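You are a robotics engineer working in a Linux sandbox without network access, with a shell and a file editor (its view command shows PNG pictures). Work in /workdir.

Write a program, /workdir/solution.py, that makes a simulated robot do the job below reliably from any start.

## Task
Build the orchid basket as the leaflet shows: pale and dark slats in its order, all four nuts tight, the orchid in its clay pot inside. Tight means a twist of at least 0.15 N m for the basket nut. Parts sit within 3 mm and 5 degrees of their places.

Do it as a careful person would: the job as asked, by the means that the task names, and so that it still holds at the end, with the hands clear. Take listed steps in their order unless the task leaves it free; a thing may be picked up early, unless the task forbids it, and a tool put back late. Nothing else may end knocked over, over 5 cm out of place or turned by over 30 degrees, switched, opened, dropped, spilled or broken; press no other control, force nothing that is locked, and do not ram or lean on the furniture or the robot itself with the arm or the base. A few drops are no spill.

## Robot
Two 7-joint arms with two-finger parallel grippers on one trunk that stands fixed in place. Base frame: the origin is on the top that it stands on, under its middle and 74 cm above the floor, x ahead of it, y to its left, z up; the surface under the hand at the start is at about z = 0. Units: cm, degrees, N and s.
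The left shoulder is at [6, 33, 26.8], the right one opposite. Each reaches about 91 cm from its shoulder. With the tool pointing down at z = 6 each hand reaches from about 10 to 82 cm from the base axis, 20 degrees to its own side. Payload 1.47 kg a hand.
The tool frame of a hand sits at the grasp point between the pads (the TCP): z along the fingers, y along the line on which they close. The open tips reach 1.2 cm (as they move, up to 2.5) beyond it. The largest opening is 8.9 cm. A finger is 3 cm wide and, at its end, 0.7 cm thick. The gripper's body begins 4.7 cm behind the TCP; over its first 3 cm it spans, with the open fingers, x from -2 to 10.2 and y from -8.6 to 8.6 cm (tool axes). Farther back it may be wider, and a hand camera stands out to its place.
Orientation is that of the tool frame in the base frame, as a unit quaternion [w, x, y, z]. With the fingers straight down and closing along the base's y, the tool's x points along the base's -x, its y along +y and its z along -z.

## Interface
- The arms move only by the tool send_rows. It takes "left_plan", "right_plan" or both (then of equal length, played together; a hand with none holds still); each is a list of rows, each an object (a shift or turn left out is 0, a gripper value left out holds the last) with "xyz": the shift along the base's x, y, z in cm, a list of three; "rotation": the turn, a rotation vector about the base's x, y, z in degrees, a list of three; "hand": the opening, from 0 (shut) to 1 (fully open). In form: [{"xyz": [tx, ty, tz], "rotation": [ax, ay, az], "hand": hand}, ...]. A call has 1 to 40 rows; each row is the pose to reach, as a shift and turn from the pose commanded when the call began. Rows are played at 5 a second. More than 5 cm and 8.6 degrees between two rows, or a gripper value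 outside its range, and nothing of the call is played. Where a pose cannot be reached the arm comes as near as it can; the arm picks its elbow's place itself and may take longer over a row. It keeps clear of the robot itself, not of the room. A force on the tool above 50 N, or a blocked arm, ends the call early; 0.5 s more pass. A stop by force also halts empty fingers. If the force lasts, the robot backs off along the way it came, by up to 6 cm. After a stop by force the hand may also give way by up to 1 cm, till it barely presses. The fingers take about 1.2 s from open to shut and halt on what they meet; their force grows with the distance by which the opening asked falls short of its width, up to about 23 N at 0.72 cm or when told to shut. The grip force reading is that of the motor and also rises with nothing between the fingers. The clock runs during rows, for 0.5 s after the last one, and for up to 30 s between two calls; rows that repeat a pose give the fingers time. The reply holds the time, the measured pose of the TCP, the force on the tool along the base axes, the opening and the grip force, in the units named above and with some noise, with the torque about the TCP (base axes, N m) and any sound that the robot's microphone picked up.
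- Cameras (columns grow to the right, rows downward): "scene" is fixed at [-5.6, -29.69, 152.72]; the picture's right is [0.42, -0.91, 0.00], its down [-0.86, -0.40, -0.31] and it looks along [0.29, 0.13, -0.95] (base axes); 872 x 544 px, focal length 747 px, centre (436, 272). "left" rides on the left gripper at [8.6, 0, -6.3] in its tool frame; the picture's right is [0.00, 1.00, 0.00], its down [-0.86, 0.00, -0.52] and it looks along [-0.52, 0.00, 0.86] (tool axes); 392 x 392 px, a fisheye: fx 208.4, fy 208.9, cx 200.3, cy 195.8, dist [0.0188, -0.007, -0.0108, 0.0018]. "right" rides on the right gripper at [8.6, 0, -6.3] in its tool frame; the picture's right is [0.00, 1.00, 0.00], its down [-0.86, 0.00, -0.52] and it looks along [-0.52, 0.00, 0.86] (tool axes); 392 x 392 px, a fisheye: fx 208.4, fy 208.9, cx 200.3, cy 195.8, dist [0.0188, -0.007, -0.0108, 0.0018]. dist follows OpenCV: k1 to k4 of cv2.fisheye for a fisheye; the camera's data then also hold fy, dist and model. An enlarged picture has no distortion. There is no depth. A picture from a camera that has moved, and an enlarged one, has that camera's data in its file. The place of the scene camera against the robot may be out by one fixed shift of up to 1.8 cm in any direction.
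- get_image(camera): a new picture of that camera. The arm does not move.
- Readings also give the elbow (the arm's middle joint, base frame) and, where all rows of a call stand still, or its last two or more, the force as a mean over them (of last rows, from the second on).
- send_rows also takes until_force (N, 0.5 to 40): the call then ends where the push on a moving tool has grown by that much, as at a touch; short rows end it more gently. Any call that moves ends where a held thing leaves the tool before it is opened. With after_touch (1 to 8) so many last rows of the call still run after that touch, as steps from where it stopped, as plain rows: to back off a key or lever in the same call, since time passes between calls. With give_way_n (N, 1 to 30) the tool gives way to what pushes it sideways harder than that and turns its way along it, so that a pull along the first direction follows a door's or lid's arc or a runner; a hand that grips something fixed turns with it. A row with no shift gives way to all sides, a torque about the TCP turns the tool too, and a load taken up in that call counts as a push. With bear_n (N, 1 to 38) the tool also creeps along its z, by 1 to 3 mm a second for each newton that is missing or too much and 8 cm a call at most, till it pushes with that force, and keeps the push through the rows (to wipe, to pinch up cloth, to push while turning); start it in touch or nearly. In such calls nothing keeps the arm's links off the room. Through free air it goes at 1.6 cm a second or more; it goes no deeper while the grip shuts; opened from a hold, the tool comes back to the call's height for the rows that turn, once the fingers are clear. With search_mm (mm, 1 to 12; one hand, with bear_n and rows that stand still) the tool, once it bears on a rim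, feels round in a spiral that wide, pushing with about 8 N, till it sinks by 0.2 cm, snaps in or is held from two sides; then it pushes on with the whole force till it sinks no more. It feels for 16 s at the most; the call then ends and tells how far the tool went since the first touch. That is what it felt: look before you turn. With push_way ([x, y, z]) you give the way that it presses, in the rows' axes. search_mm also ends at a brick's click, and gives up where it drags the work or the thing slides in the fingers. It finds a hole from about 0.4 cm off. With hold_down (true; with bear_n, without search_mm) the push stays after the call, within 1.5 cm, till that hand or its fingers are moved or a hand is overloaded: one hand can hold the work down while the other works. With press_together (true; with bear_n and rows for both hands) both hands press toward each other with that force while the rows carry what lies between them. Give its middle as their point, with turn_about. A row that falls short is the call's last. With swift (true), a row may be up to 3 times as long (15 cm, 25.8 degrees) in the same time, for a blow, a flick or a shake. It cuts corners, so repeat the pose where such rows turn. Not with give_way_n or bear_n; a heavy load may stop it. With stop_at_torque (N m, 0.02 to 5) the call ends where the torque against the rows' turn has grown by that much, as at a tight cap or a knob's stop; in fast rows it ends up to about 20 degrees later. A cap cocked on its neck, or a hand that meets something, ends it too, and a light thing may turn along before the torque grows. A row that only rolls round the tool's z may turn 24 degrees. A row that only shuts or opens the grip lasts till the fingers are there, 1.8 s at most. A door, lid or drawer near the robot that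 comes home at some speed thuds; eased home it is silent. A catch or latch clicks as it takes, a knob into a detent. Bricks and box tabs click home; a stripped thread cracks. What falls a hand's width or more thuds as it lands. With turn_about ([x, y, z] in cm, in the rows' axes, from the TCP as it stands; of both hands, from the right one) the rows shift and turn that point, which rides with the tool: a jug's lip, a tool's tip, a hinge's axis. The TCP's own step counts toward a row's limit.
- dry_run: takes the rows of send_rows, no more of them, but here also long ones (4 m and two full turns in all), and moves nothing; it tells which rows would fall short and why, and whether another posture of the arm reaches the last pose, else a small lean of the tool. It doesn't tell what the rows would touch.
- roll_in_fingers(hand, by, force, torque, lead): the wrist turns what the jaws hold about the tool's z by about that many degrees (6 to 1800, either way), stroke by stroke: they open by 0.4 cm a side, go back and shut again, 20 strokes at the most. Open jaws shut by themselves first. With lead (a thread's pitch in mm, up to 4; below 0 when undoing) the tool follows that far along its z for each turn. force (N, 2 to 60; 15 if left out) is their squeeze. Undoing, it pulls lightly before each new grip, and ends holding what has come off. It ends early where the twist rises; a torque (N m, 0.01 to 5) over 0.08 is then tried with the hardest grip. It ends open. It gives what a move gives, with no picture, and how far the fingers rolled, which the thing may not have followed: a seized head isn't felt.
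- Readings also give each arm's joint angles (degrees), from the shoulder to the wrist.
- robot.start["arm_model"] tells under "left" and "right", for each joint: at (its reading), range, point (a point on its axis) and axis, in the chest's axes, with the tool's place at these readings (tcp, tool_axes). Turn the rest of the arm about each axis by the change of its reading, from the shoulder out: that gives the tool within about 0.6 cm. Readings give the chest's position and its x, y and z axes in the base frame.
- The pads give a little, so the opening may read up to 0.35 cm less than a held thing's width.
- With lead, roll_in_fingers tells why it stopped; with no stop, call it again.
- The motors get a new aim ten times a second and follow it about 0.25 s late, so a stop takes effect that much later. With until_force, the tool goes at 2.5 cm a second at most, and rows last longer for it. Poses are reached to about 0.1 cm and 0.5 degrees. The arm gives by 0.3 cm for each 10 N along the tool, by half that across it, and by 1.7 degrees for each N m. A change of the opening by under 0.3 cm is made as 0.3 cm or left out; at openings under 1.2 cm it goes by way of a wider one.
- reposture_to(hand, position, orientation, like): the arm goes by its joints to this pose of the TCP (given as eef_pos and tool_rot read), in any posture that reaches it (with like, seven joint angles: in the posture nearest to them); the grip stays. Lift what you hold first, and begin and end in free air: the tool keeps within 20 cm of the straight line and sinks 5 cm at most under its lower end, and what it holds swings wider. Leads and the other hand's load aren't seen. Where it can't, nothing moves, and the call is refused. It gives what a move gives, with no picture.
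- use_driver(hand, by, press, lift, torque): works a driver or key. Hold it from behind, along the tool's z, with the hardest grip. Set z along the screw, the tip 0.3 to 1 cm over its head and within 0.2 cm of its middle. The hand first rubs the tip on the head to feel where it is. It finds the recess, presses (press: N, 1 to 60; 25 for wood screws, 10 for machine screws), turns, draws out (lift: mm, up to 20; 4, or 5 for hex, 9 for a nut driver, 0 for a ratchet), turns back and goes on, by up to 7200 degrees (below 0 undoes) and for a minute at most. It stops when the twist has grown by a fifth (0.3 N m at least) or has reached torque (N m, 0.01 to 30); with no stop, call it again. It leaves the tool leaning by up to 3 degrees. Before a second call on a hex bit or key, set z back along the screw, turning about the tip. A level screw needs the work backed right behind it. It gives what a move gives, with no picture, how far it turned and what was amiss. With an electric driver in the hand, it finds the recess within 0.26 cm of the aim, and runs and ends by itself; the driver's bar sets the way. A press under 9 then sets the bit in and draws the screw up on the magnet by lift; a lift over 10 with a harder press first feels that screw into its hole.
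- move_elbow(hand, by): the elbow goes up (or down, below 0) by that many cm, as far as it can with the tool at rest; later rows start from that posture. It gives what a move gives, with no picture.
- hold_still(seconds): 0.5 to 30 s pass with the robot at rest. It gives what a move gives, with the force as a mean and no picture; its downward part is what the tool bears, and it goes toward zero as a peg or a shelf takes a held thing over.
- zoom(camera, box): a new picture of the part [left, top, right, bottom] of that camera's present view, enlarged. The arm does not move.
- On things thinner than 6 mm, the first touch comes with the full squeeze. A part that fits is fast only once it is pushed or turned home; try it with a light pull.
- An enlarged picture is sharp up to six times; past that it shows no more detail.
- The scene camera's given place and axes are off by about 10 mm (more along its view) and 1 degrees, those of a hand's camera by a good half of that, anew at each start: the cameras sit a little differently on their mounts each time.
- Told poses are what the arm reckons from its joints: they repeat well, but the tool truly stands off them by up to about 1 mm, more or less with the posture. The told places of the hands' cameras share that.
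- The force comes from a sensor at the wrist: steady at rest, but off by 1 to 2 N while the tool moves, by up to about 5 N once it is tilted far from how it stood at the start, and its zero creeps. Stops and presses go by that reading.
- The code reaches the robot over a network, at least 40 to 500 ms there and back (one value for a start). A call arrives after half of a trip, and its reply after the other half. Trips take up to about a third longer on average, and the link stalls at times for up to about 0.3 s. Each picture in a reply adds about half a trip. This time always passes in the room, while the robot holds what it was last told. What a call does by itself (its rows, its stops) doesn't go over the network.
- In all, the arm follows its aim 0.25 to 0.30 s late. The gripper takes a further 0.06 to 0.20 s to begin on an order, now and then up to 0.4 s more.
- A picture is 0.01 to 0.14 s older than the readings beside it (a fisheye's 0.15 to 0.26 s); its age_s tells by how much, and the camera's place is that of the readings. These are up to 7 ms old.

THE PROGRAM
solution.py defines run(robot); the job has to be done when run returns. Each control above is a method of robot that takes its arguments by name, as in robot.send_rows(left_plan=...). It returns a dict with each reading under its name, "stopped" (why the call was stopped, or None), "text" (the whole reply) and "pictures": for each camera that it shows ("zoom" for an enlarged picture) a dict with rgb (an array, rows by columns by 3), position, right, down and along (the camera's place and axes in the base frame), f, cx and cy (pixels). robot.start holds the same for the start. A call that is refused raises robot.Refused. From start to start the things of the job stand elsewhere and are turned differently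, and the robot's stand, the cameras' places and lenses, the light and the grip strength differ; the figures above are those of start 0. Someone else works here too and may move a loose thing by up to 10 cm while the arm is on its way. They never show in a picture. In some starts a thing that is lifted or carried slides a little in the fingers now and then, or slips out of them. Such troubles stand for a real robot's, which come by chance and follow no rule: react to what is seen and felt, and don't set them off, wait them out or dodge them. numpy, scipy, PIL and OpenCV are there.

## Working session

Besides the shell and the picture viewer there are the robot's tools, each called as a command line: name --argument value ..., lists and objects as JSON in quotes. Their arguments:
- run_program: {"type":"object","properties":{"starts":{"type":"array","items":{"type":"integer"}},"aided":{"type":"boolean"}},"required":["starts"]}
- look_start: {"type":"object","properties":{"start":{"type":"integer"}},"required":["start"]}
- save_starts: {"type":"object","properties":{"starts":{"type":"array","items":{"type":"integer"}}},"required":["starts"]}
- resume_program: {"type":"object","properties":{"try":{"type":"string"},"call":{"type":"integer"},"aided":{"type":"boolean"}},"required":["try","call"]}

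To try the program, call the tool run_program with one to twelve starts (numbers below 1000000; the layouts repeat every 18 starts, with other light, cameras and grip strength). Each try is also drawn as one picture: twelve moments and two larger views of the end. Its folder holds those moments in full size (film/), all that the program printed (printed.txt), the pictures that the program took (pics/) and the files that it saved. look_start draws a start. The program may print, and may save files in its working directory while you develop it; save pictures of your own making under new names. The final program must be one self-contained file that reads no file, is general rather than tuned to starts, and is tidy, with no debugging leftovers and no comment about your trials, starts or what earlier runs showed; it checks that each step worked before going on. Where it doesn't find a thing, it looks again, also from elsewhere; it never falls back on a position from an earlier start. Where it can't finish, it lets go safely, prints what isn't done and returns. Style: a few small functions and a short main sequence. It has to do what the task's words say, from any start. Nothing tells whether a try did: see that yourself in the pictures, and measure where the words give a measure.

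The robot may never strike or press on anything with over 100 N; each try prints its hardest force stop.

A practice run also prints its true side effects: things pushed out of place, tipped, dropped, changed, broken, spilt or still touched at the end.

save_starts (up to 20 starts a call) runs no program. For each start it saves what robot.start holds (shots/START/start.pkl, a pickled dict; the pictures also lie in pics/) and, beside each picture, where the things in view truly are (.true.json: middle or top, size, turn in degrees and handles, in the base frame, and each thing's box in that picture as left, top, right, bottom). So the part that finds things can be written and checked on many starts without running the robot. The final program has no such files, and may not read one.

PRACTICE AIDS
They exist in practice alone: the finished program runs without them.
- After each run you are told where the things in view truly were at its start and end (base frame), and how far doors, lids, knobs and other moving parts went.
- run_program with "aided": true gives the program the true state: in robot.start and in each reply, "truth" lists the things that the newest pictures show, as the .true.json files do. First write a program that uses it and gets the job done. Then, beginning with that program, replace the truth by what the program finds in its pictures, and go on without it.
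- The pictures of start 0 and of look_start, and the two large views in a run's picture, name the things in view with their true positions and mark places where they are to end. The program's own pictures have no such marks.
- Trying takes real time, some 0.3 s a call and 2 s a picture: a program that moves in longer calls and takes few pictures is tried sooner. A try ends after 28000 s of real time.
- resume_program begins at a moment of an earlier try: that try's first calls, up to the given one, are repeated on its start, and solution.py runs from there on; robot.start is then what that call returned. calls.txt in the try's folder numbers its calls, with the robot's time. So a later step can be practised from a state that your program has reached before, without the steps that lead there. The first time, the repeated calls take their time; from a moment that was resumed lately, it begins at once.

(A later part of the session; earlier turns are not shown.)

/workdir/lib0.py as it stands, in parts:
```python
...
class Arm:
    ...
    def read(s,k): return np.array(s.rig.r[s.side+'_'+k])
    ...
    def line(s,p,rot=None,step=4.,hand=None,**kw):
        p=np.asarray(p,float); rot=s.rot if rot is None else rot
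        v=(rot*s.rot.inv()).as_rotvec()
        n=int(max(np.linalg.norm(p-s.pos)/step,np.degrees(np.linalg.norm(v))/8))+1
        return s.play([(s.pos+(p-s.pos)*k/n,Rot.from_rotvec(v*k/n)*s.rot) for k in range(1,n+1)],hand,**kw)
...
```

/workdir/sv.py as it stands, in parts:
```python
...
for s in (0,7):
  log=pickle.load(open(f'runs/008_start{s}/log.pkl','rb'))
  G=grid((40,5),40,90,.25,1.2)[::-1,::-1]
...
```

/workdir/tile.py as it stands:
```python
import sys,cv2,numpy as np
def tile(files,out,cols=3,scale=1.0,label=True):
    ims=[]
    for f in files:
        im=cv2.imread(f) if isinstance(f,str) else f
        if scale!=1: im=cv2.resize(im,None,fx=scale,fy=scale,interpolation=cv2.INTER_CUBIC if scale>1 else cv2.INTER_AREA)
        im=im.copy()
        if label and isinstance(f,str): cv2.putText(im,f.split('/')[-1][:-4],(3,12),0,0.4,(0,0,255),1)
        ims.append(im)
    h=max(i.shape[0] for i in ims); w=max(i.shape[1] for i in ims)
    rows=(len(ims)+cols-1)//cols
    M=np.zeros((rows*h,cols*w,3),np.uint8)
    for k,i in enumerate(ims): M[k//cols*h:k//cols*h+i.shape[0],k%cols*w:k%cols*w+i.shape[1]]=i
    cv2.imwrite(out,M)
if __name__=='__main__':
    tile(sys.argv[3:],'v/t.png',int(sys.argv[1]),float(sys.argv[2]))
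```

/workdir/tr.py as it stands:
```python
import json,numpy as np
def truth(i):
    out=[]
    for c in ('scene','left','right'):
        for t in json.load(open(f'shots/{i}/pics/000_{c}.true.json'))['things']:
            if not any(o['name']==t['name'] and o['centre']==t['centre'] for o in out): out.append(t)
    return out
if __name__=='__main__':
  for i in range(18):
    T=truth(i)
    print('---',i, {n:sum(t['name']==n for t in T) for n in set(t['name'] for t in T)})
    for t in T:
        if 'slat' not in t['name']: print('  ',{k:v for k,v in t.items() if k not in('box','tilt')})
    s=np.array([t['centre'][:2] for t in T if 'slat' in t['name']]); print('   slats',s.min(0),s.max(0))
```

```bash
cd /workdir; mkdir -p src; cat > src/a_head.py <<'E'
"""Builds the orchid basket: pot, seven layers of slats, four nuts, orchid.

Only the hand cameras are used. Lengths are in cm, angles in degrees, all in the base frame.
"""
from dataclasses import dataclass

import cv2
import numpy as np
from scipy.optimize import least_squares
from scipy.spatial.transform import Rotation

# The kit.
LAYERS = ("pale", "pale", "dark", "dark", "pale", "pale", "dark")
SLAT_LENGTH, SLAT_WIDTH, SLAT_HEIGHT, SLAT_HOLE = 15.6, 2.0, 1.2, 0.39
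FLOOR_HALF, FLOOR_TOP = 8.0, 1.7
ROD_OFFSET, ROD_TOP, ROD_RADIUS = 6.0, 11.4, 0.3
STACK_TOP = FLOOR_TOP + len(LAYERS) * SLAT_HEIGHT
POT_RADIUS, POT_HEIGHT = 2.9, 7.5
NUT_RADIUS, NUT_HEIGHT, NUT_HOLE = 1.2, 1.8, 0.3
STAND_RADIUS, STAND_TOP = 3.6, 0.5
ORCHID_HEIGHT = 20.5
UP = np.array([0.0, 0.0, 1.0])


class Failed(Exception):
    """A step can't be finished."""


# ---------------------------------------------------------------- geometry

def wrap(angle, period=360.0):
    return (angle + period / 2) % period - period / 2


def heading(yaw):
    turn = np.radians(yaw)
    return np.stack([np.cos(turn), np.sin(turn), 0 * turn], -1)


def bearing(vector):
    return np.degrees(np.arctan2(vector[1], vector[0]))


def gap(a, b):
    """Distance on the table between two places."""
    return np.linalg.norm(np.asarray(a)[..., :2] - np.asarray(b)[..., :2], axis=-1)


def at_height(place, z):
    return np.array([place[0], place[1], z], float)


def ramp(value, low, high):
    return np.clip((value - low) / (high - low), 0, 1)


def grid(middle, half_x, half_y, step, z, yaw=0.0):
    """Level grid of points round a place; its rows follow the heading."""
    along = np.arange(-round(half_x / step), round(half_x / step) + 1)[:, None, None] * step
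    across = np.arange(-round(half_y / step), round(half_y / step) + 1)[None, :, None] * step
    return at_height(middle, z) + along * heading(yaw) + across * heading(yaw + 90)


@dataclass(eq=False)
class Thing:
    kind: str
    place: np.ndarray
    yaw: float = 0.0
    score: float = 1.0

    def point(self, along, across, z):
        return at_height(self.place, z) + along * heading(self.yaw) + across * heading(self.yaw + 90)

    def local(self, points):
        shift = np.asarray(points)[..., :2] - self.place[:2]
        return shift @ heading(self.yaw)[:2], shift @ heading(self.yaw + 90)[:2]

    def box(self, half, top):
        return np.array([self.point(a, b, z) for a in (-half, half) for b in (-half, half) for z in (0, top)])

E
cat > src/b_view.py <<'E'

# ---------------------------------------------------------------- cameras

class View:
    """A picture with its camera; mount corrects the camera's told place and axes."""

    def __init__(self, picture, mount):
        told = Rotation.from_matrix(np.array([picture[k] for k in ("right", "down", "along")]).T)
        self.picture = picture
        self.rgb = picture["rgb"].astype(np.float32)
        self.axes = (told * Rotation.from_rotvec(mount[3:], degrees=True)).as_matrix()
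        self.eye = picture["position"] + told.apply(mount[:3])
        self.focal = np.array([picture["f"], picture.get("fy", picture["f"])])
        self.centre = np.array([picture["cx"], picture["cy"]])
        self.dist = picture.get("dist")

    def pixel(self, points):
        local = (np.asarray(points) - self.eye) @ self.axes
        side, depth = local[..., :2], local[..., 2:]
        if self.dist is None:
            return side / np.maximum(depth, 1e-3) * self.focal + self.centre
        radius = np.linalg.norm(side, axis=-1, keepdims=True) + 1e-9
        angle = np.minimum(np.arctan2(radius, depth), 1.4)
        bent = angle * np.polyval([*self.dist[::-1], 1.0], angle ** 2)
        return side / radius * bent * self.focal + self.centre

    def sample(self, points, image=None):
        """The picture, or a map made from it, at a 2-D array of points in the room."""
        where = np.clip(self.pixel(points), -9, 9999).astype(np.float32)
        return cv2.remap(self.rgb if image is None else image, where[..., 0], where[..., 1], cv2.INTER_LINEAR)

    def shadow(self, points, z):
        """Where points appear when they are taken to lie at height z."""
        rays = np.asarray(points) - self.eye
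        return self.eye + rays * (z - self.eye[2]) / np.minimum(rays[..., 2:], -1.0)


def colour_classes(rgb):
    """Soft maps of the materials, from colours relative to the green table's."""
    log = np.log(cv2.GaussianBlur(rgb, (0, 0), 0.7) + 8)
    red, blue, light = log[..., 0] - log[..., 1], log[..., 2] - log[..., 1], log[..., 1]
    green = (red < -0.07) & (blue < -0.03) & (blue > -0.35) & (light > 3.8)
    if green.sum() < 500:
        raise Failed("the table is not in view")
    red, blue, light = (channel - np.median(channel[green]) for channel in (red, blue, light))
    warm = ramp(red, 0.12, 0.24)
    return {
        "table": ramp(red, 0.16, 0.08) * ramp(abs(blue), 0.25, 0.12) * ramp(light, -1.1, -0.7),
        "wood": ramp(red, 0.22, 0.32),
        "pale": warm * ramp(blue, -0.02, -0.1) * ramp(light, -0.15, 0.05) * ramp(red, 0.52, 0.42),
        "dark": warm * ramp(blue, -0.14, -0.06) * ramp(light, 0.1, -0.05),
        "clay": ramp(red, 0.56, 0.68) * ramp(blue, 0.1, 0.0),
        "brass": ramp(red, 0.06, 0.14) * np.maximum(ramp(blue, -0.25, -0.45), ramp(light, 0.35, 0.5)),
        "black": ramp(light, -0.35, -0.6) * ramp(red, 0.33, 0.23) * ramp(blue, 0.02, 0.1),
        "flower": ramp(red, 0.35, 0.55) * ramp(blue, 0.35, 0.55),
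        "paper": ramp(red, 0.1, 0.16) * ramp(red, 0.34, 0.26) * ramp(blue, -0.12, -0.04) * ramp(light, -0.1, 0.05),
    }

E
cat > src/c_find.py <<'E'

# ---------------------------------------------------------------- finding things

class Plan:
    """Material maps of one hand picture, seen from straight above."""

    STEP = 0.25

    def __init__(self, view, reach=32.0):
        self.view = view
        self.reach = reach
        self.middle = view.eye + 8 * heading(bearing(view.axes[:, 2]))
        rows, columns = np.indices(view.rgb.shape[:2])
        seen = np.hypot(columns - view.centre[0], rows - view.centre[1]) < 1.0 * view.focal[0]
        seen &= rows < view.centre[1] + 0.14 * view.focal[1]
        self.classes = {name: (image * seen).astype(np.float32) for name, image in colour_classes(view.rgb).items()}
        self.classes["seen"] = seen.astype(np.float32)
        self.hidden = []

    def points(self, z):
        return grid(self.middle, self.reach, self.reach, self.STEP, z)

    def map(self, name, z):
        image = self.view.sample(self.points(z), self.classes[name])
        for corners in self.hidden:
            cells = (self.view.shadow(corners, z)[:, 1::-1] - self.middle[1::-1] + self.reach) / self.STEP
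            cv2.fillConvexPoly(image, cv2.convexHull(np.round(cells).astype(np.int32)), 0)
        return image

    def mean(self, image, along, across, yaw=0.0):
        """Mean of a map over a turned rectangle, given by its two ranges, round each cell."""
        offsets = grid((0, 0), 10, 10, self.STEP, 0)
        u, v = Thing("", np.zeros(2), yaw).local(offsets)
        weight = np.ones(u.shape)
        for value, (low, high) in ((u, along), (v, across)):
            weight *= ramp(np.minimum(value - low, high - value), -self.STEP / 2, self.STEP / 2)
        return cv2.filter2D(image, -1, (weight / weight.sum()).astype(np.float32), borderType=cv2.BORDER_CONSTANT)

    def ring(self, image, inner, outer):
        radius = gap(grid((0, 0), outer, outer, self.STEP, 0), (0, 0))
        weight = ((radius >= inner) & (radius <= outer)).astype(np.float32)
        return cv2.filter2D(image, -1, weight / weight.sum(), borderType=cv2.BORDER_CONSTANT)

    def peaks(self, kind, score, least, apart, yaws=None):
        points, found = self.points(0), []
        score = np.where(points[..., 0] > 5, score, 0)
        while score.max() > least:
            cell = np.unravel_index(score.argmax(), score.shape)
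            found.append(Thing(kind, points[cell], 0.0 if yaws is None else yaws[cell], score[cell]))
            along, across = found[-1].local(points)
            score[(abs(along) < apart[0]) & (abs(across) < apart[1])] = 0
        return found

    def best_turn(self, kind, score_at, yaws, least, apart):
        scores = np.array([score_at(yaw) for yaw in yaws])
        return self.peaks(kind, scores.max(0), least, apart, yaws[scores.argmax(0)])

    def slats(self, kind):
        own, table = self.map(kind, 0.9), self.map("table", 0.9)

        def score_at(yaw):
            halves = [self.mean(own, along, (-0.7, 0.7), yaw) for along in ((-7.5, 0), (0, 7.5))]
            flanks = [self.mean(table, (-7.5, 7.5), across, yaw) for across in ((-2.3, -1.5), (1.5, 2.3))]
            ends = [self.mean(own, along, (-0.7, 0.7), yaw) for along in ((-9.5, -8), (8, 9.5))]
            return np.minimum(*halves) * (0.4 + 0.3 * sum(flanks)) * (1 - 0.3 * sum(ends))

        return self.best_turn(kind, score_at, np.arange(0.0, 180, 4), 0.62, (9, 1.8))

    def nuts(self):
        score = self.ring(self.map("brass", 1.4), 0.4, 1.0) * self.ring(self.map("table", 1.4), 1.9, 2.6)
        return self.peaks("nut", score, 0.5, (2, 2))

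    def pots(self):
        rim, foot = self.map("clay", POT_HEIGHT), self.map("clay", 0.0)
        score = self.ring(rim, 0, 2.7) * self.ring(foot, 0, 2.0) * (1 - self.ring(rim, 3.1, 4.0)) ** 0.5
        return self.peaks("pot", score, 0.55, (6, 6))[:1]

    def floors(self):
        wood, table = self.map("wood", FLOOR_TOP), self.map("table", FLOOR_TOP)

        def score_at(yaw):
            sides = [self.mean(table, (8.2, 9.8), (-6, 6), yaw + turn) for turn in (0, 90, 180, 270)]
            return self.mean(wood, (-7, 7), (-7, 7), yaw) ** 3 * sum(sides) / 4

        return self.best_turn("floor", score_at, np.arange(0.0, 90, 5), 0.45, (16, 16))[:1]

    def orchids(self):
        stand = self.ring(self.map("black", STAND_TOP), 2.4, 3.4) * self.ring(self.map("table", STAND_TOP), 3.9, 4.9)
        for orchid in self.peaks("orchid", stand, 0.25, (7, 7)):
            yaws = np.arange(0.0, 360, 1)
            spike = at_height(orchid.place, 0) + heading(yaws)[:, None] * FLOWERS[:, :1] + FLOWERS[:, 1:] * UP
            match = self.view.sample(spike, cv2.GaussianBlur(self.classes["flower"], (0, 0), 3)).mean(1)
            if match.max() > 0.15:
                return [Thing("orchid", orchid.place, yaws[match.argmax()], orchid.score)]
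        return []
FLOWERS=np.array([[3,17.],[6,18.5],[9,19.]])
E
cat > ev.py <<'E'
import pickle,sys,glob,time
exec(''.join(open(f).read() for f in sorted(glob.glob('src/[abc]_*.py'))))
from tr import truth
from tile import tile
ims=[]
for s in (0,7,4):
  log=pickle.load(open(f'runs/008_start{s}/log.pkl','rb')); T=truth(s)
  for p in log:
    t0=time.time(); v=View(p,np.zeros(6)); P=Plan(v)
    F=P.floors(); P.hidden=[f.box(8.5,2) for f in F]
    F+=P.pots()+P.orchids()+P.slats('pale')+P.slats('dark')+P.nuts()
    im=v.sample(P.points(1)).astype(np.uint8)[...,::-1].copy(); o=[]
    for f in F:
        c=((f.place-P.middle+P.reach)/P.STEP)[1::-1]; d=heading(f.yaw)[1::-1]*{'pale':31,'dark':31,'floor':32,'orchid':20}.get(f.kind,1)
        cv2.line(im,(c-d*(f.kind!='orchid')).astype(int),(c+d).astype(int),{'pale':(255,0,0),'dark':(0,255,255)}.get(f.kind,(255,0,255)),1); cv2.putText(im,'%d'%(f.score*100),c.astype(int),0,.35,(255,255,255),1)
    ims.append(im)
print(time.time()-t0)
tile(ims,'v/t.png',6,1)
E
python3 ev.py
```

```text
2.228853225708008
```

View /workdir/v/t.png

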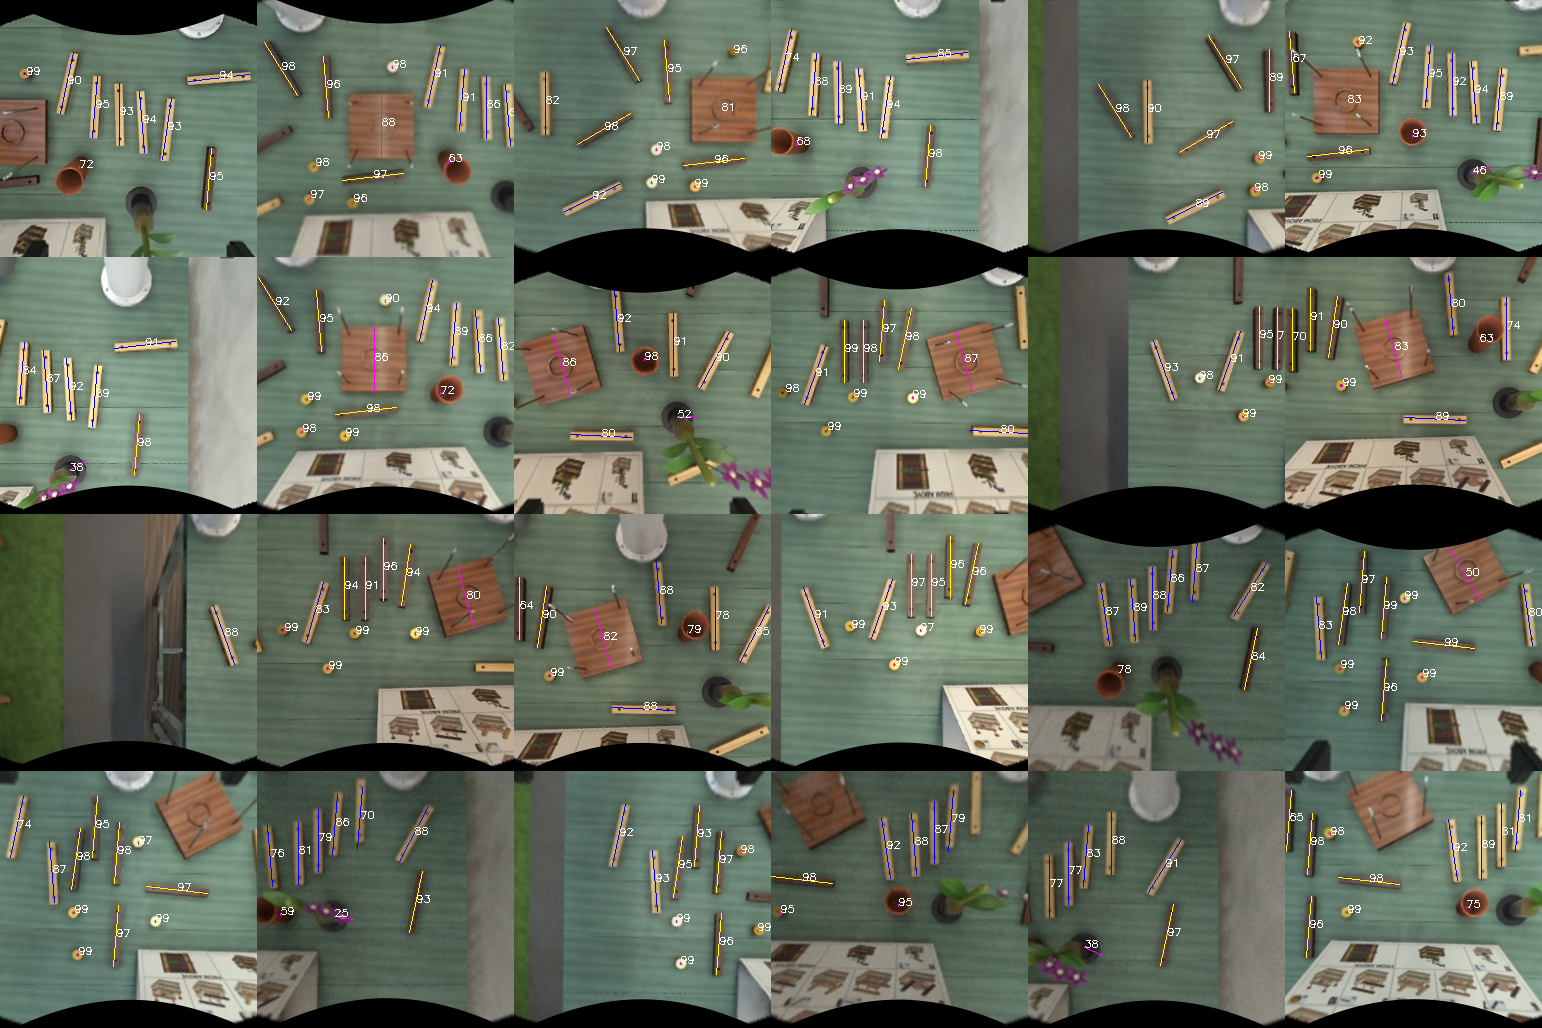

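```bash
cd /workdir
cat > src/d_fit.py <<'E'

# ---------------------------------------------------------------- measuring things

def find_edges(view, points, outward, reach):
    """The first clear change of colour along each outward direction, and how strong it is."""
    steps = np.linspace(-reach, reach, 41)
    profiles = view.sample(points[:, None] + outward[:, None] * steps[:, None])
    slope = np.linalg.norm(np.gradient(cv2.GaussianBlur(profiles, (9, 1), 1.6), axis=1), axis=2)
    inner = slope[:, 1:-1]
    peak = (inner >= slope[:, :-2]) & (inner > slope[:, 2:]) & (inner > 0.6 * inner.max(1, keepdims=True))
    rows, at = np.arange(len(points)), peak.argmax(1) + 1
    before, top, after = (slope[rows, at + k] for k in (-1, 0, 1))
    nudge = np.clip(0.5 * (before - after) / (before - 2 * top + after - 1e-6), -0.5, 0.5)
    shift = steps[at] + nudge * (steps[1] - steps[0])
    return points + outward * shift[:, None], top * peak.any(1)


def fit_outline(view, outline, start, spread, reaches):
    """Fits outline(values) -> (points, outward directions) to the picture's edges.

    Returns the values and the share of the outline that lies on an edge.
    """
    values = start = np.array(start, float)
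    for reach in reaches:
        points, outward = outline(values)
        edges, strength = find_edges(view, points, outward, reach)
        seen = view.pixel(edges)
        normal = (view.pixel(edges + 0.01 * np.cross(UP, outward)) - seen)[:, ::-1] * [1, -1]
        normal /= ((view.pixel(edges + outward * 0.01) - seen) * normal).sum(1, keepdims=True) / 0.01
        weight = np.minimum(strength / (np.median(strength) + 1e-6), 1)

        def misses(trial):
            return ((view.pixel(outline(trial)[0]) - seen) * normal).sum(1)

        values = least_squares(lambda trial: np.r_[misses(trial) * weight / (0.12 * reach), (trial - start) / spread],
                               values, loss="cauchy", x_scale=spread).x
    return values, np.mean((abs(misses(values)) < 0.07) & (weight > 0.3))


def fit_circle(view, middle, radius, reaches, hole=False):
    """The middle of a level circle, and the share of it that was seen."""
    spokes = heading(np.arange(0.0, 360, 12))

    def outline(values):
        return at_height(values, middle[2]) + values[2] * spokes, -spokes if hole else spokes

    values, share = fit_outline(view, outline, [*middle[:2], radius], [1, 1, 0.02], reaches)
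    return at_height(values, middle[2]), share


def find_hole(view, near, radius, search):
    """The middle of a dark hole in a lighter level face, or None."""
    step = 0.05
    points = grid(near, search + 1, search + 1, step, near[2])
    light = cv2.GaussianBlur(view.sample(points)[..., 0], (0, 0), 0.25 * radius / step)
    round_it = np.round(heading(np.arange(0.0, 360, 45))[:, :2] * (radius + 0.28) / step).astype(int)
    face = np.min([np.roll(light, shift, (0, 1)) for shift in round_it], axis=0)
    depth = (face - cv2.GaussianBlur(light, (0, 0), 0.3 * radius / step)) / (face + 20) * (gap(points, near) < search)
    if depth.max() < 0.12:
        return None
    middle, share = fit_circle(view, points[np.unravel_index(depth.argmax(), depth.shape)], radius, (0.25, 0.2), True)
    return middle if share > 0.6 else None


def slat_holes(view, slat):
    return [find_hole(view, slat.point(along, 0, SLAT_HEIGHT), SLAT_HOLE, 0.8) for along in (-ROD_OFFSET, ROD_OFFSET)]


def fit_mount(views):
    """How a hand camera really sits, from the slats' holes as seen from several poses."""
    marks, sightings = [], []
    for number, view in enumerate(views):
        plan = Plan(view, 22.0)
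        for slat in plan.slats("pale") + plan.slats("dark"):
            for hole in slat_holes(view, slat):
                if hole is None or gap(hole, view.eye) > 1.3 * view.eye[2]:
                    continue
                known = [k for k, mark in enumerate(marks) if gap(mark, hole) < 2.0]
                marks += [] if known else [hole]
                sightings.append((number, known[0] if known else len(marks) - 1, *view.pixel(hole)))
    if len(sightings) - len(marks) < 10:
        return None
    sightings = np.array(sightings)
    numbers, which = sightings[:, :2].T.astype(int)

    def misses(values):
        places = np.c_[values[6:].reshape(-1, 2), np.full(len(marks), SLAT_HEIGHT)]
        pixels = np.array([View(view.picture, values[:6]).pixel(places) for view in views])
        return np.r_[(pixels[numbers, which] - sightings[:, 2:]).ravel() / 0.4, values[:6]]

    start = np.r_[np.zeros(6), np.array(marks)[:, :2].ravel()]
    fit = least_squares(misses, least_squares(misses, start, loss="soft_l1").x, loss="cauchy")
    note("mount", fit.x[:6], len(sightings), len(marks), np.median(abs(fit.fun)) * 0.4)
    return fit.x[:6] if np.median(abs(fit.fun)) < 1.2 else None

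E
cat > src/e_arm.py <<'E'

# ---------------------------------------------------------------- arms

def pointing_down(yaw, lean=0.0):
    """Tool axes with the camera toward yaw; a lean swings the fingertips toward the camera's side."""
    return Rotation.from_euler("ZXY", [yaw, 180, lean], degrees=True)


@dataclass
class Pose:
    place: np.ndarray
    yaw: float
    lean: float = 0.0

    @property
    def turn(self):
        return pointing_down(self.yaw, self.lean)

    def at(self, z):
        return Pose(at_height(self.place, z), self.yaw, self.lean)


class Arm:
    def __init__(self, robot, side, readings):
        self.robot, self.side, self.readings = robot, side, readings
        self.outward = 1 if side == "left" else -1
        self.shoulder = np.array(robot.start["arm_model"][side]["point"][0]) + robot.start["chest position"]
        self.mount = np.zeros(6)

    def read(self, name):
        return np.array(self.readings[f"{self.side}_{name}"])

    def call(self, control, **arguments):
        reply = getattr(self.robot, control)(**arguments)
        self.readings.update(reply)
        return reply

    @property
    def turn(self):
        return Rotation.from_quat(np.roll(self.read("tool_rot"), -1))

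    @property
    def pose(self):
        yaw = bearing(self.turn.apply([0, 1, 0])) + 90
        return Pose(self.read("eef_pos"), yaw, (pointing_down(yaw).inv() * self.turn).as_rotvec(degrees=True)[1])

    @property
    def width(self):
        return float(self.read("grip_width"))

    def twist(self, pose):
        """How far the wrist is turned from having the camera on the far side of the hand."""
        return wrap(pose.yaw - bearing(pose.place - self.shoulder))

    def reaches(self, pose):
        wrist = pose.place - pose.turn.apply([0, 0, 25.0])
        return 18.5 < gap(wrist, self.shoulder) < 65.5 and abs(self.twist(pose)) < 150

    def play(self, poses, opening=None, **options):
        """Plays poses as rows. False if a force or a block stopped them."""
        while poses:
            here, turn, rows = self.pose, self.turn, []
            for pose in poses[:40]:
                rotation = (pose.turn * turn.inv()).as_rotvec(degrees=True)
                if np.linalg.norm(rotation) > 150:
                    break
                rows.append({"xyz": (pose.place - here.place).tolist(), "rotation": rotation.tolist()})
            if opening is not None:
                rows[0]["hand"] = opening / FULL_OPENING
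            if self.call("send_rows", **{f"{self.side}_plan": rows}, **options)["stopped"]:
                return False
            poses = poses[len(rows):]
        return True

    def swing(self, goal, opening=None):
        """A quick move through free air, round the shoulder."""
        here = self.pose
        wrist = self.outward * self.read("joint angles")[6]
        start, end = (np.array([gap(pose.place, self.shoulder), bearing(pose.place - self.shoulder),
                                pose.place[2], self.twist(pose), pose.lean]) for pose in (here, goal))
        start[3] = wrist + wrap(start[3] - wrist)
        way = end - start
        length = np.linalg.norm([way[0], np.radians(way[1]) * max(start[0], end[0]), way[2]])
        count = int(max(length / 6, np.hypot(way[1] + way[3], way[4]) / 16)) + 2
        poses = []
        for share in np.arange(1, count + 1) / count:
            radius, azimuth, z, twist, lean = start + way * share ** 2 * (3 - 2 * share)
            poses.append(Pose(at_height(self.shoulder + radius * heading(azimuth), z), azimuth + twist, lean))
        return self.play(poses + [goal] * 2, opening, swift=True)

    def move(self, goal, step=4.0, rest=0, opening=None, **options):
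        """A straight move."""
        here = self.pose
        shift, turn, lean = goal.place - here.place, wrap(goal.yaw - here.yaw), goal.lean - here.lean
        count = int(max(np.linalg.norm(shift) / step, np.hypot(turn, lean) / 8)) + 1
        poses = [Pose(here.place + shift * share, here.yaw + turn * share, here.lean + lean * share)
                 for share in np.arange(1, count + 1) / count]
        return self.play(poses + [goal] * rest, opening, **options)

    def settle(self, goal):
        """A straight move that is corrected until the readings agree."""
        for _ in range(4):
            if not self.move(goal, rest=2):
                return False
            if gap(self.pose.place, goal.place) < 0.05 and abs(wrap(self.pose.yaw - goal.yaw)) < 0.35:
                break
        return True

    def lower(self, z, force=4.0, step=0.5):
        """Goes straight down to z or until something is touched; True if it was."""
        return not self.move(self.pose.at(z), step, until_force=force)

    def grip(self, opening):
        self.call("send_rows", **{f"{self.side}_plan": [{"hand": opening / FULL_OPENING}]})

    def look(self):
        self.call_view = self.robot.get_image(camera=self.side)["pictures"][self.side]
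        return View(self.call_view, self.mount)

    def zoom(self, view, points):
        """An enlarged picture of points that lie in a view just taken."""
        pixels = view.pixel(points).reshape(-1, 2)
        middle, half = (pixels.max(0) + pixels.min(0)) / 2, max(np.ptp(pixels, axis=0).max() / 2, 30)
        box = np.clip([*(middle - half), *(middle + half)], 0, view.rgb.shape[0])
        return View(self.robot.zoom(camera=self.side, box=box.tolist())["pictures"]["zoom"], self.mount)
FULL_OPENING=8.9
E
cat > dev.py <<'E'

# ---- dev harness
import pickle, time
np.set_printoptions(precision=2, suppress=True, linewidth=170)
LOG=[]; DEV={}
def note(*a):
    print('%4d'%DEV.get('t',0),*[('%.2f'%x if isinstance(x,(float,np.floating)) else x) for x in a])
class Spy:
    def __init__(s,robot): s.robot=robot; s.start=robot.start; s.Refused=robot.Refused; s.n=0; s.last=dict(robot.start); DEV['spy']=s
    def __getattr__(s,name):
        def f(**kw):
            import inspect
            r=getattr(s.robot,name)(**kw); s.n+=1; s.last.update(r); DEV['t']=s.last['t']
            for k,p in r['pictures'].items():
                fr=inspect.stack(0); side=kw['camera']
                if side=='scene': continue
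                arm=fr[1].frame.f_locals.get('self')
                q={a:b for a,b in p.items() if a!='rgb'}
                LOG.append(dict(q,file='%03d_%s.png'%(s.n,k),n=s.n,tag='/'.join(x.function for x in fr[2:4]),side=side,mount=getattr(arm,'mount',None),pos=s.last[side+'_eef_pos'],quat=s.last[side+'_tool_rot'],width=s.last[side+'_grip_width'],truth=r.get('truth'),dev=dict(DEV.get('info',{}))))
            if r['stopped'] and 'as much as was asked' not in r['stopped']: note('STOP',s.n,name,r['stopped'])
            return r
        return f
def save(): pickle.dump(LOG,open('log.pkl','wb'))
def show(a,tag=''):
    p=a.pose; note(tag,'#%d'%DEV['spy'].n,a.side,p.place,'yaw %.1f lean %.1f tw %.0f'%(p.yaw,p.lean,a.twist(p)),'el',a.read('elbow'),'F',a.read('force'),'w',a.width)
def true(name,near):
    T=[t for t in DEV['spy'].last['truth']+DEV['spy'].start['truth'] if name in t['name']]
    t=min(T,key=lambda t:gap(t['centre'],near)); return Thing(name,np.array(t['centre']),t['yaw'])
def scene_zoom(robot,P,half):
    v=View(robot.start['pictures']['scene'],np.zeros(6)) if 'scene' in robot.start['pictures'] else View(robot.get_image(camera='scene')['pictures']['scene'],np.zeros(6))
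    q=v.pixel(np.array(P,float)); h=half*v.focal[0]/((np.array(P)-v.eye)@v.axes[:,2])
    return robot.zoom(camera='scene',box=[q[0]-h*1.6,q[1]-h,q[0]+h*1.6,q[1]+h])
E
cat > exp5.py <<'E'
def nearest_yaw(a,c,y,period=180): az=bearing(c-a.shoulder); return az+wrap(y-az,period)
def run(robot):
    robot=Spy(robot)
    try: main(robot)
    finally: save()
def main(robot):
    rd=dict(robot.start); L,R=Arm(robot,'left',rd),Arm(robot,'right',rd)
    B=true('floor',(0,0)); park={L:Pose(np.array([36.,30,34]),-20),R:Pose(np.array([34.,-42,34]),0)}
    R.swing(park[R]); L.swing(park[L]); found=[]
    for a,c in((L,(30,12)),(R,(36,-48))):
        V=[]
        for tw,z,d in((-100,15,(0,0)),(0,19,(4,5)),(0,8,(0,0)),(0,15,(-3,-7)),(100,15,(0,0))):
            p=np.array([c[0]+d[0],c[1]+d[1],z],float); a.swing(Pose(p,bearing(p-a.shoulder)+tw)); V.append(a.look())
        a.mount=fit_mount(V); a.move(a.pose.at(25)); a.swing(park[a]); P=Plan(a.look())
        found+=[t for t in P.slats('pale')+P.slats('dark') if t.place[1]*a.outward>-5*a.outward]
    note([(t.kind,t.place[:2]) for t in found])
    c=true('pot',(0,0)).place
    R.swing(Pose(at_height(c,25),-90),7.6); R.look(); R.move(R.pose.at(14),rest=2); R.look(); R.move(Pose(at_height(c,7.2),-90)); R.grip(0); R.move(R.pose.at(25))
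    R.swing(Pose(at_height(B.place,25),-90)); R.look(); R.settle(Pose(at_height(B.place,11),-90)); R.look(); R.lower(8); R.grip(7.5); R.move(R.pose.at(25),rest=2); R.look()
    last=R
    for layer,kind in enumerate(LAYERS):
      for side in(-1,1):
        s=min([t for t in found if t.kind==kind],key=lambda t:gap(t.place,B.place)); found.remove(s)
        a=L if s.place[1]>-5 else R
        if a is not last: last.swing(park[last]); last=a
        y=nearest_yaw(a,s.place,s.yaw); a.swing(Pose(at_height(s.place,25),y),3.3); a.move(Pose(at_height(s.place,8.5),y),rest=2); v=a.look()
        s=min(Plan(v,16).slats(kind),key=lambda t:gap(t.place,s.place)); h=slat_holes(v,s); c=(h[0]+h[1])/2; y=nearest_yaw(a,c,bearing(h[1]-h[0]))
        t=true(kind,c); note(layer,side,a.side,'slat err',(c-t.place)[:2],wrap(y-t.yaw,180),gap(*h))
        a.move(Pose(at_height(c,4.6),y)); a.lower(2.7); a.grip(0); a.move(a.pose.at(25))
        f=Thing('slot',B.place,B.yaw+90*(layer%2)); p=f.point(0,6*side,0); y=nearest_yaw(a,p,f.yaw)
        DEV['info']=dict(layer=layer,kind=kind,what='rods')
        a.swing(Pose(at_height(B.place,21)-3.5*heading(y),y)); v=a.look(); a.zoom(v,B.box(6.8,11.4)[1::2])
        DEV['info']['what']='hand'
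        a.settle(Pose(at_height(p,14.8),y)); v=a.look(); a.zoom(v,[p+12.8*UP+k*heading(y) for k in(-8.5,8.6)])
        seat=2.7+FLOOR_TOP+1.2*layer; hit=a.lower(max(seat-.5,7.7)); show(a,'low %s %.1f'%(hit,seat)); a.grip(2.6); a.move(a.pose.at(21),rest=2); DEV['info']['what']='seated'; a.look(); DEV['info']={}; a.move(a.pose.at(25))
    last.swing(park[last]); scene_zoom(robot,[36,-13,6],10)
E
cat src/[a-e]_*.py dev.py exp5.py > solution.py; python3 - <<'E'
import pickle,time
exec(open('/workdir/solution.py').read())
log=pickle.load(open('/workdir/runs/005_start0/log.pkl','rb'))
t=time.time();fit_mount([View(p,np.zeros(6)) for p in log if p['tag']=='cal']);print(time.time()-t)
E
```

```text
   0 mount [-0.49 -0.08  0.05 -0.02  0.1  -0.61] 40 10 0.14
10.514856815338135
```

```bash
cd /workdir; ls . src
cat src/[a-e]_*.py dev.py exp5.py > solution.py; python3 -m py_compile solution.py && echo ok
```

```text
.:
cal0.py
cam0.py
chk.py
col.py
dev.py
ev.py
exp1.py
exp2.py
exp3.py
exp4.py
exp5.py
lib0.py
lib1.py
mont.py
pics
runs
shots
solution.py
src
start0
sv.py
tile.py
tr.py
v

src:
a_head.py
b_view.py
c_find.py
d_fit.py
e_arm.py
ok
```

run_program --starts '[5]' --aided true

```text
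start 5: the program crashed; ended at 137 s after 86 calls; force stops 0; side effects: none; picture: runs/009_start5/film.png
truly, at the start (base frame, cm): basket floor middle [36.0, -13.0, 5.7], turned -90.0 degrees; clay pot middle [48.9, 4.6, 3.8], turned -85.0 degrees; orchid middle [55.4, 17.7, 10.5], turned -75.0 degrees; pale basket slat middle [30.2, -0.3, 0.6], turned 2.0 degrees; pale basket slat middle [21.5, 5.1, 0.6], turned 9.0 degrees; pale basket slat middle [33.6, 11.6, 0.6], turned 4.0 degrees; pale basket slat middle [31.0, 19.1, 0.6], turned 23.0 degrees; dark basket slat middle [23.9, -25.8, 0.6], turned -13.0 degrees; dark basket slat middle [44.2, -32.4, 0.6], turned -4.0 degrees; dark basket slat middle [55.7, -53.9, 0.6], turned 84.0 degrees; dark basket slat middle [27.4, -42.3, 0.6], turned -1.0 degrees; pale basket slat middle [32.7, 39.6, 0.6], turned 21.0 degrees; pale basket slat middle [40.2, 26.4, 0.6], turned 5.0 degrees; pale basket slat middle [33.2, -51.7, 0.6], turned 2.0 degrees; pale basket slat middle [34.6, -62.5, 0.6], turned 2.0 degrees; dark basket slat middle [33.2, -47.6, 0.6], turned 1.0 degrees
truly, at the end (base frame, cm): basket floor middle [36.0, -13.1, 5.7], turned -89.0 degrees; clay pot middle [36.0, -13.2, 5.5], turned -84.0 degrees; orchid middle [55.4, 17.7, 10.5], turned -75.0 degrees; pale basket slat middle [42.1, -13.0, 2.3], turned -89.0 degrees; pale basket slat middle [21.5, 5.1, 0.6], turned 9.0 degrees; pale basket slat middle [30.0, -13.1, 2.3], turned -88.0 degrees; pale basket slat middle [31.0, 19.1, 0.6], turned 23.0 degrees; dark basket slat middle [23.9, -25.8, 0.6], turned -13.0 degrees; dark basket slat middle [44.2, -32.4, 0.6], turned -4.0 degrees; dark basket slat middle [55.7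, -53.9, 0.6], turned 84.0 degrees; dark basket slat middle [27.4, -42.3, 0.6], turned -1.0 degrees; pale basket slat middle [32.7, 39.6, 0.6], turned 21.0 degrees; pale basket slat middle [40.2, 26.4, 0.6], turned 5.0 degrees; pale basket slat middle [33.2, -51.7, 0.6], turned 2.0 degrees; pale basket slat middle [34.6, -62.5, 0.6], turned 2.0 degrees; dark basket slat middle [33.2, -47.6, 0.6], turned 1.0 degrees
  21 mount [ 0.26 -0.3   0.41 -0.46  0.11 -0.23] 29 10 0.10
  46 mount [-0.24  0.25 -0.15 -0.2  -0.35 -0.23] 28 12 0.07
  56 [('pale', array([32.77, 39.54])), ('pale', array([31.02, 19.04])), ('pale', array([33.77, 11.54])), ('pale', array([21.27,  4.79])), ('pale', array([40.27, 26.54])), ('pale', array([30.27, -0.46])), ('dark', array([34.27, 31.54])), ('pale', array([ 32.94, -51.58])), ('pale', array([ 34.44, -62.33])), ('dark', array([ 44.19, -32.33])), ('dark', array([ 55.69, -53.83])), ('dark', array([ 33.19, -47.58])), ('dark', array([ 27.19, -42.08])), ('dark', array([ 23.69, -25.58]))]
  87 0 -1 left slat err [ 0.04 -0.04] 0.26 11.97
 103 low False 4.4 #61 left [ 30.07 -12.98   7.7 ] yaw -89.8 lean -0.2 tw -27 el [17.3 21.5 51.8] F [-0.4  0.1  0. ] w 2.00
 112 0 1 left slat err [0.1  0.01] -0.03 12.00
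 127 low False 4.4 #79 left [ 42.02 -12.95   7.7 ] yaw -89.8 lean 0.1 tw -38 el [23.69 21.6  47.79] F [ 0.3 -0.1 -0.2] w 2.00
Traceback (most recent call last):
  File "solution.py", line 491, in run
    try: main(robot)
         ~~~~^^^^^^^
  File "solution.py", line 514, in main
    s=min(Plan(v,16).slats(kind),key=lambda t:gap(t.place,s.place)); h=slat_holes(v,s); c=(h[0]+h[1])/2; y=nearest_yaw(a,c,bearing(h[1]-h[0]))
ValueError: min() iterable argument is empty
```

```bash
cd /workdir; d=$(ls -d runs/* | tail -1); echo $d; head -n 12 $d/printed.txt | cut -c1-400; tail -3 $d/calls.txt
```

```text
runs/009_start5
  21 mount [ 0.26 -0.3   0.41 -0.46  0.11 -0.23] 29 10 0.10
  46 mount [-0.24  0.25 -0.15 -0.2  -0.35 -0.23] 28 12 0.07
  56 [('pale', array([32.77, 39.54])), ('pale', array([31.02, 19.04])), ('pale', array([33.77, 11.54])), ('pale', array([21.27,  4.79])), ('pale', array([40.27, 26.54])), ('pale', array([30.27, -0.46])), ('dark', array([34.27, 31.54])), ('pale', array([ 32.94, -51.58])), ('pale', array([ 34.44, -62.33])), ('dark', array([ 44.19, -32.33])), ('dark', array([ 55.69, -53.83])), ('dark', array([ 33.19,
  87 0 -1 left slat err [ 0.04 -0.04] 0.26 11.97
 103 low False 4.4 #61 left [ 30.07 -12.98   7.7 ] yaw -89.8 lean -0.2 tw -27 el [17.3 21.5 51.8] F [-0.4  0.1  0. ] w 2.00
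 112 0 1 left slat err [0.1  0.01] -0.03 12.00
 127 low False 4.4 #79 left [ 42.02 -12.95   7.7 ] yaw -89.8 lean 0.1 tw -38 el [23.69 21.6  47.79] F [ 0.3 -0.1 -0.2] w 2.00
Traceback (most recent call last):
84 134.2 s send_rows
85 136.2 s send_rows
86 136.4 s get_image
```

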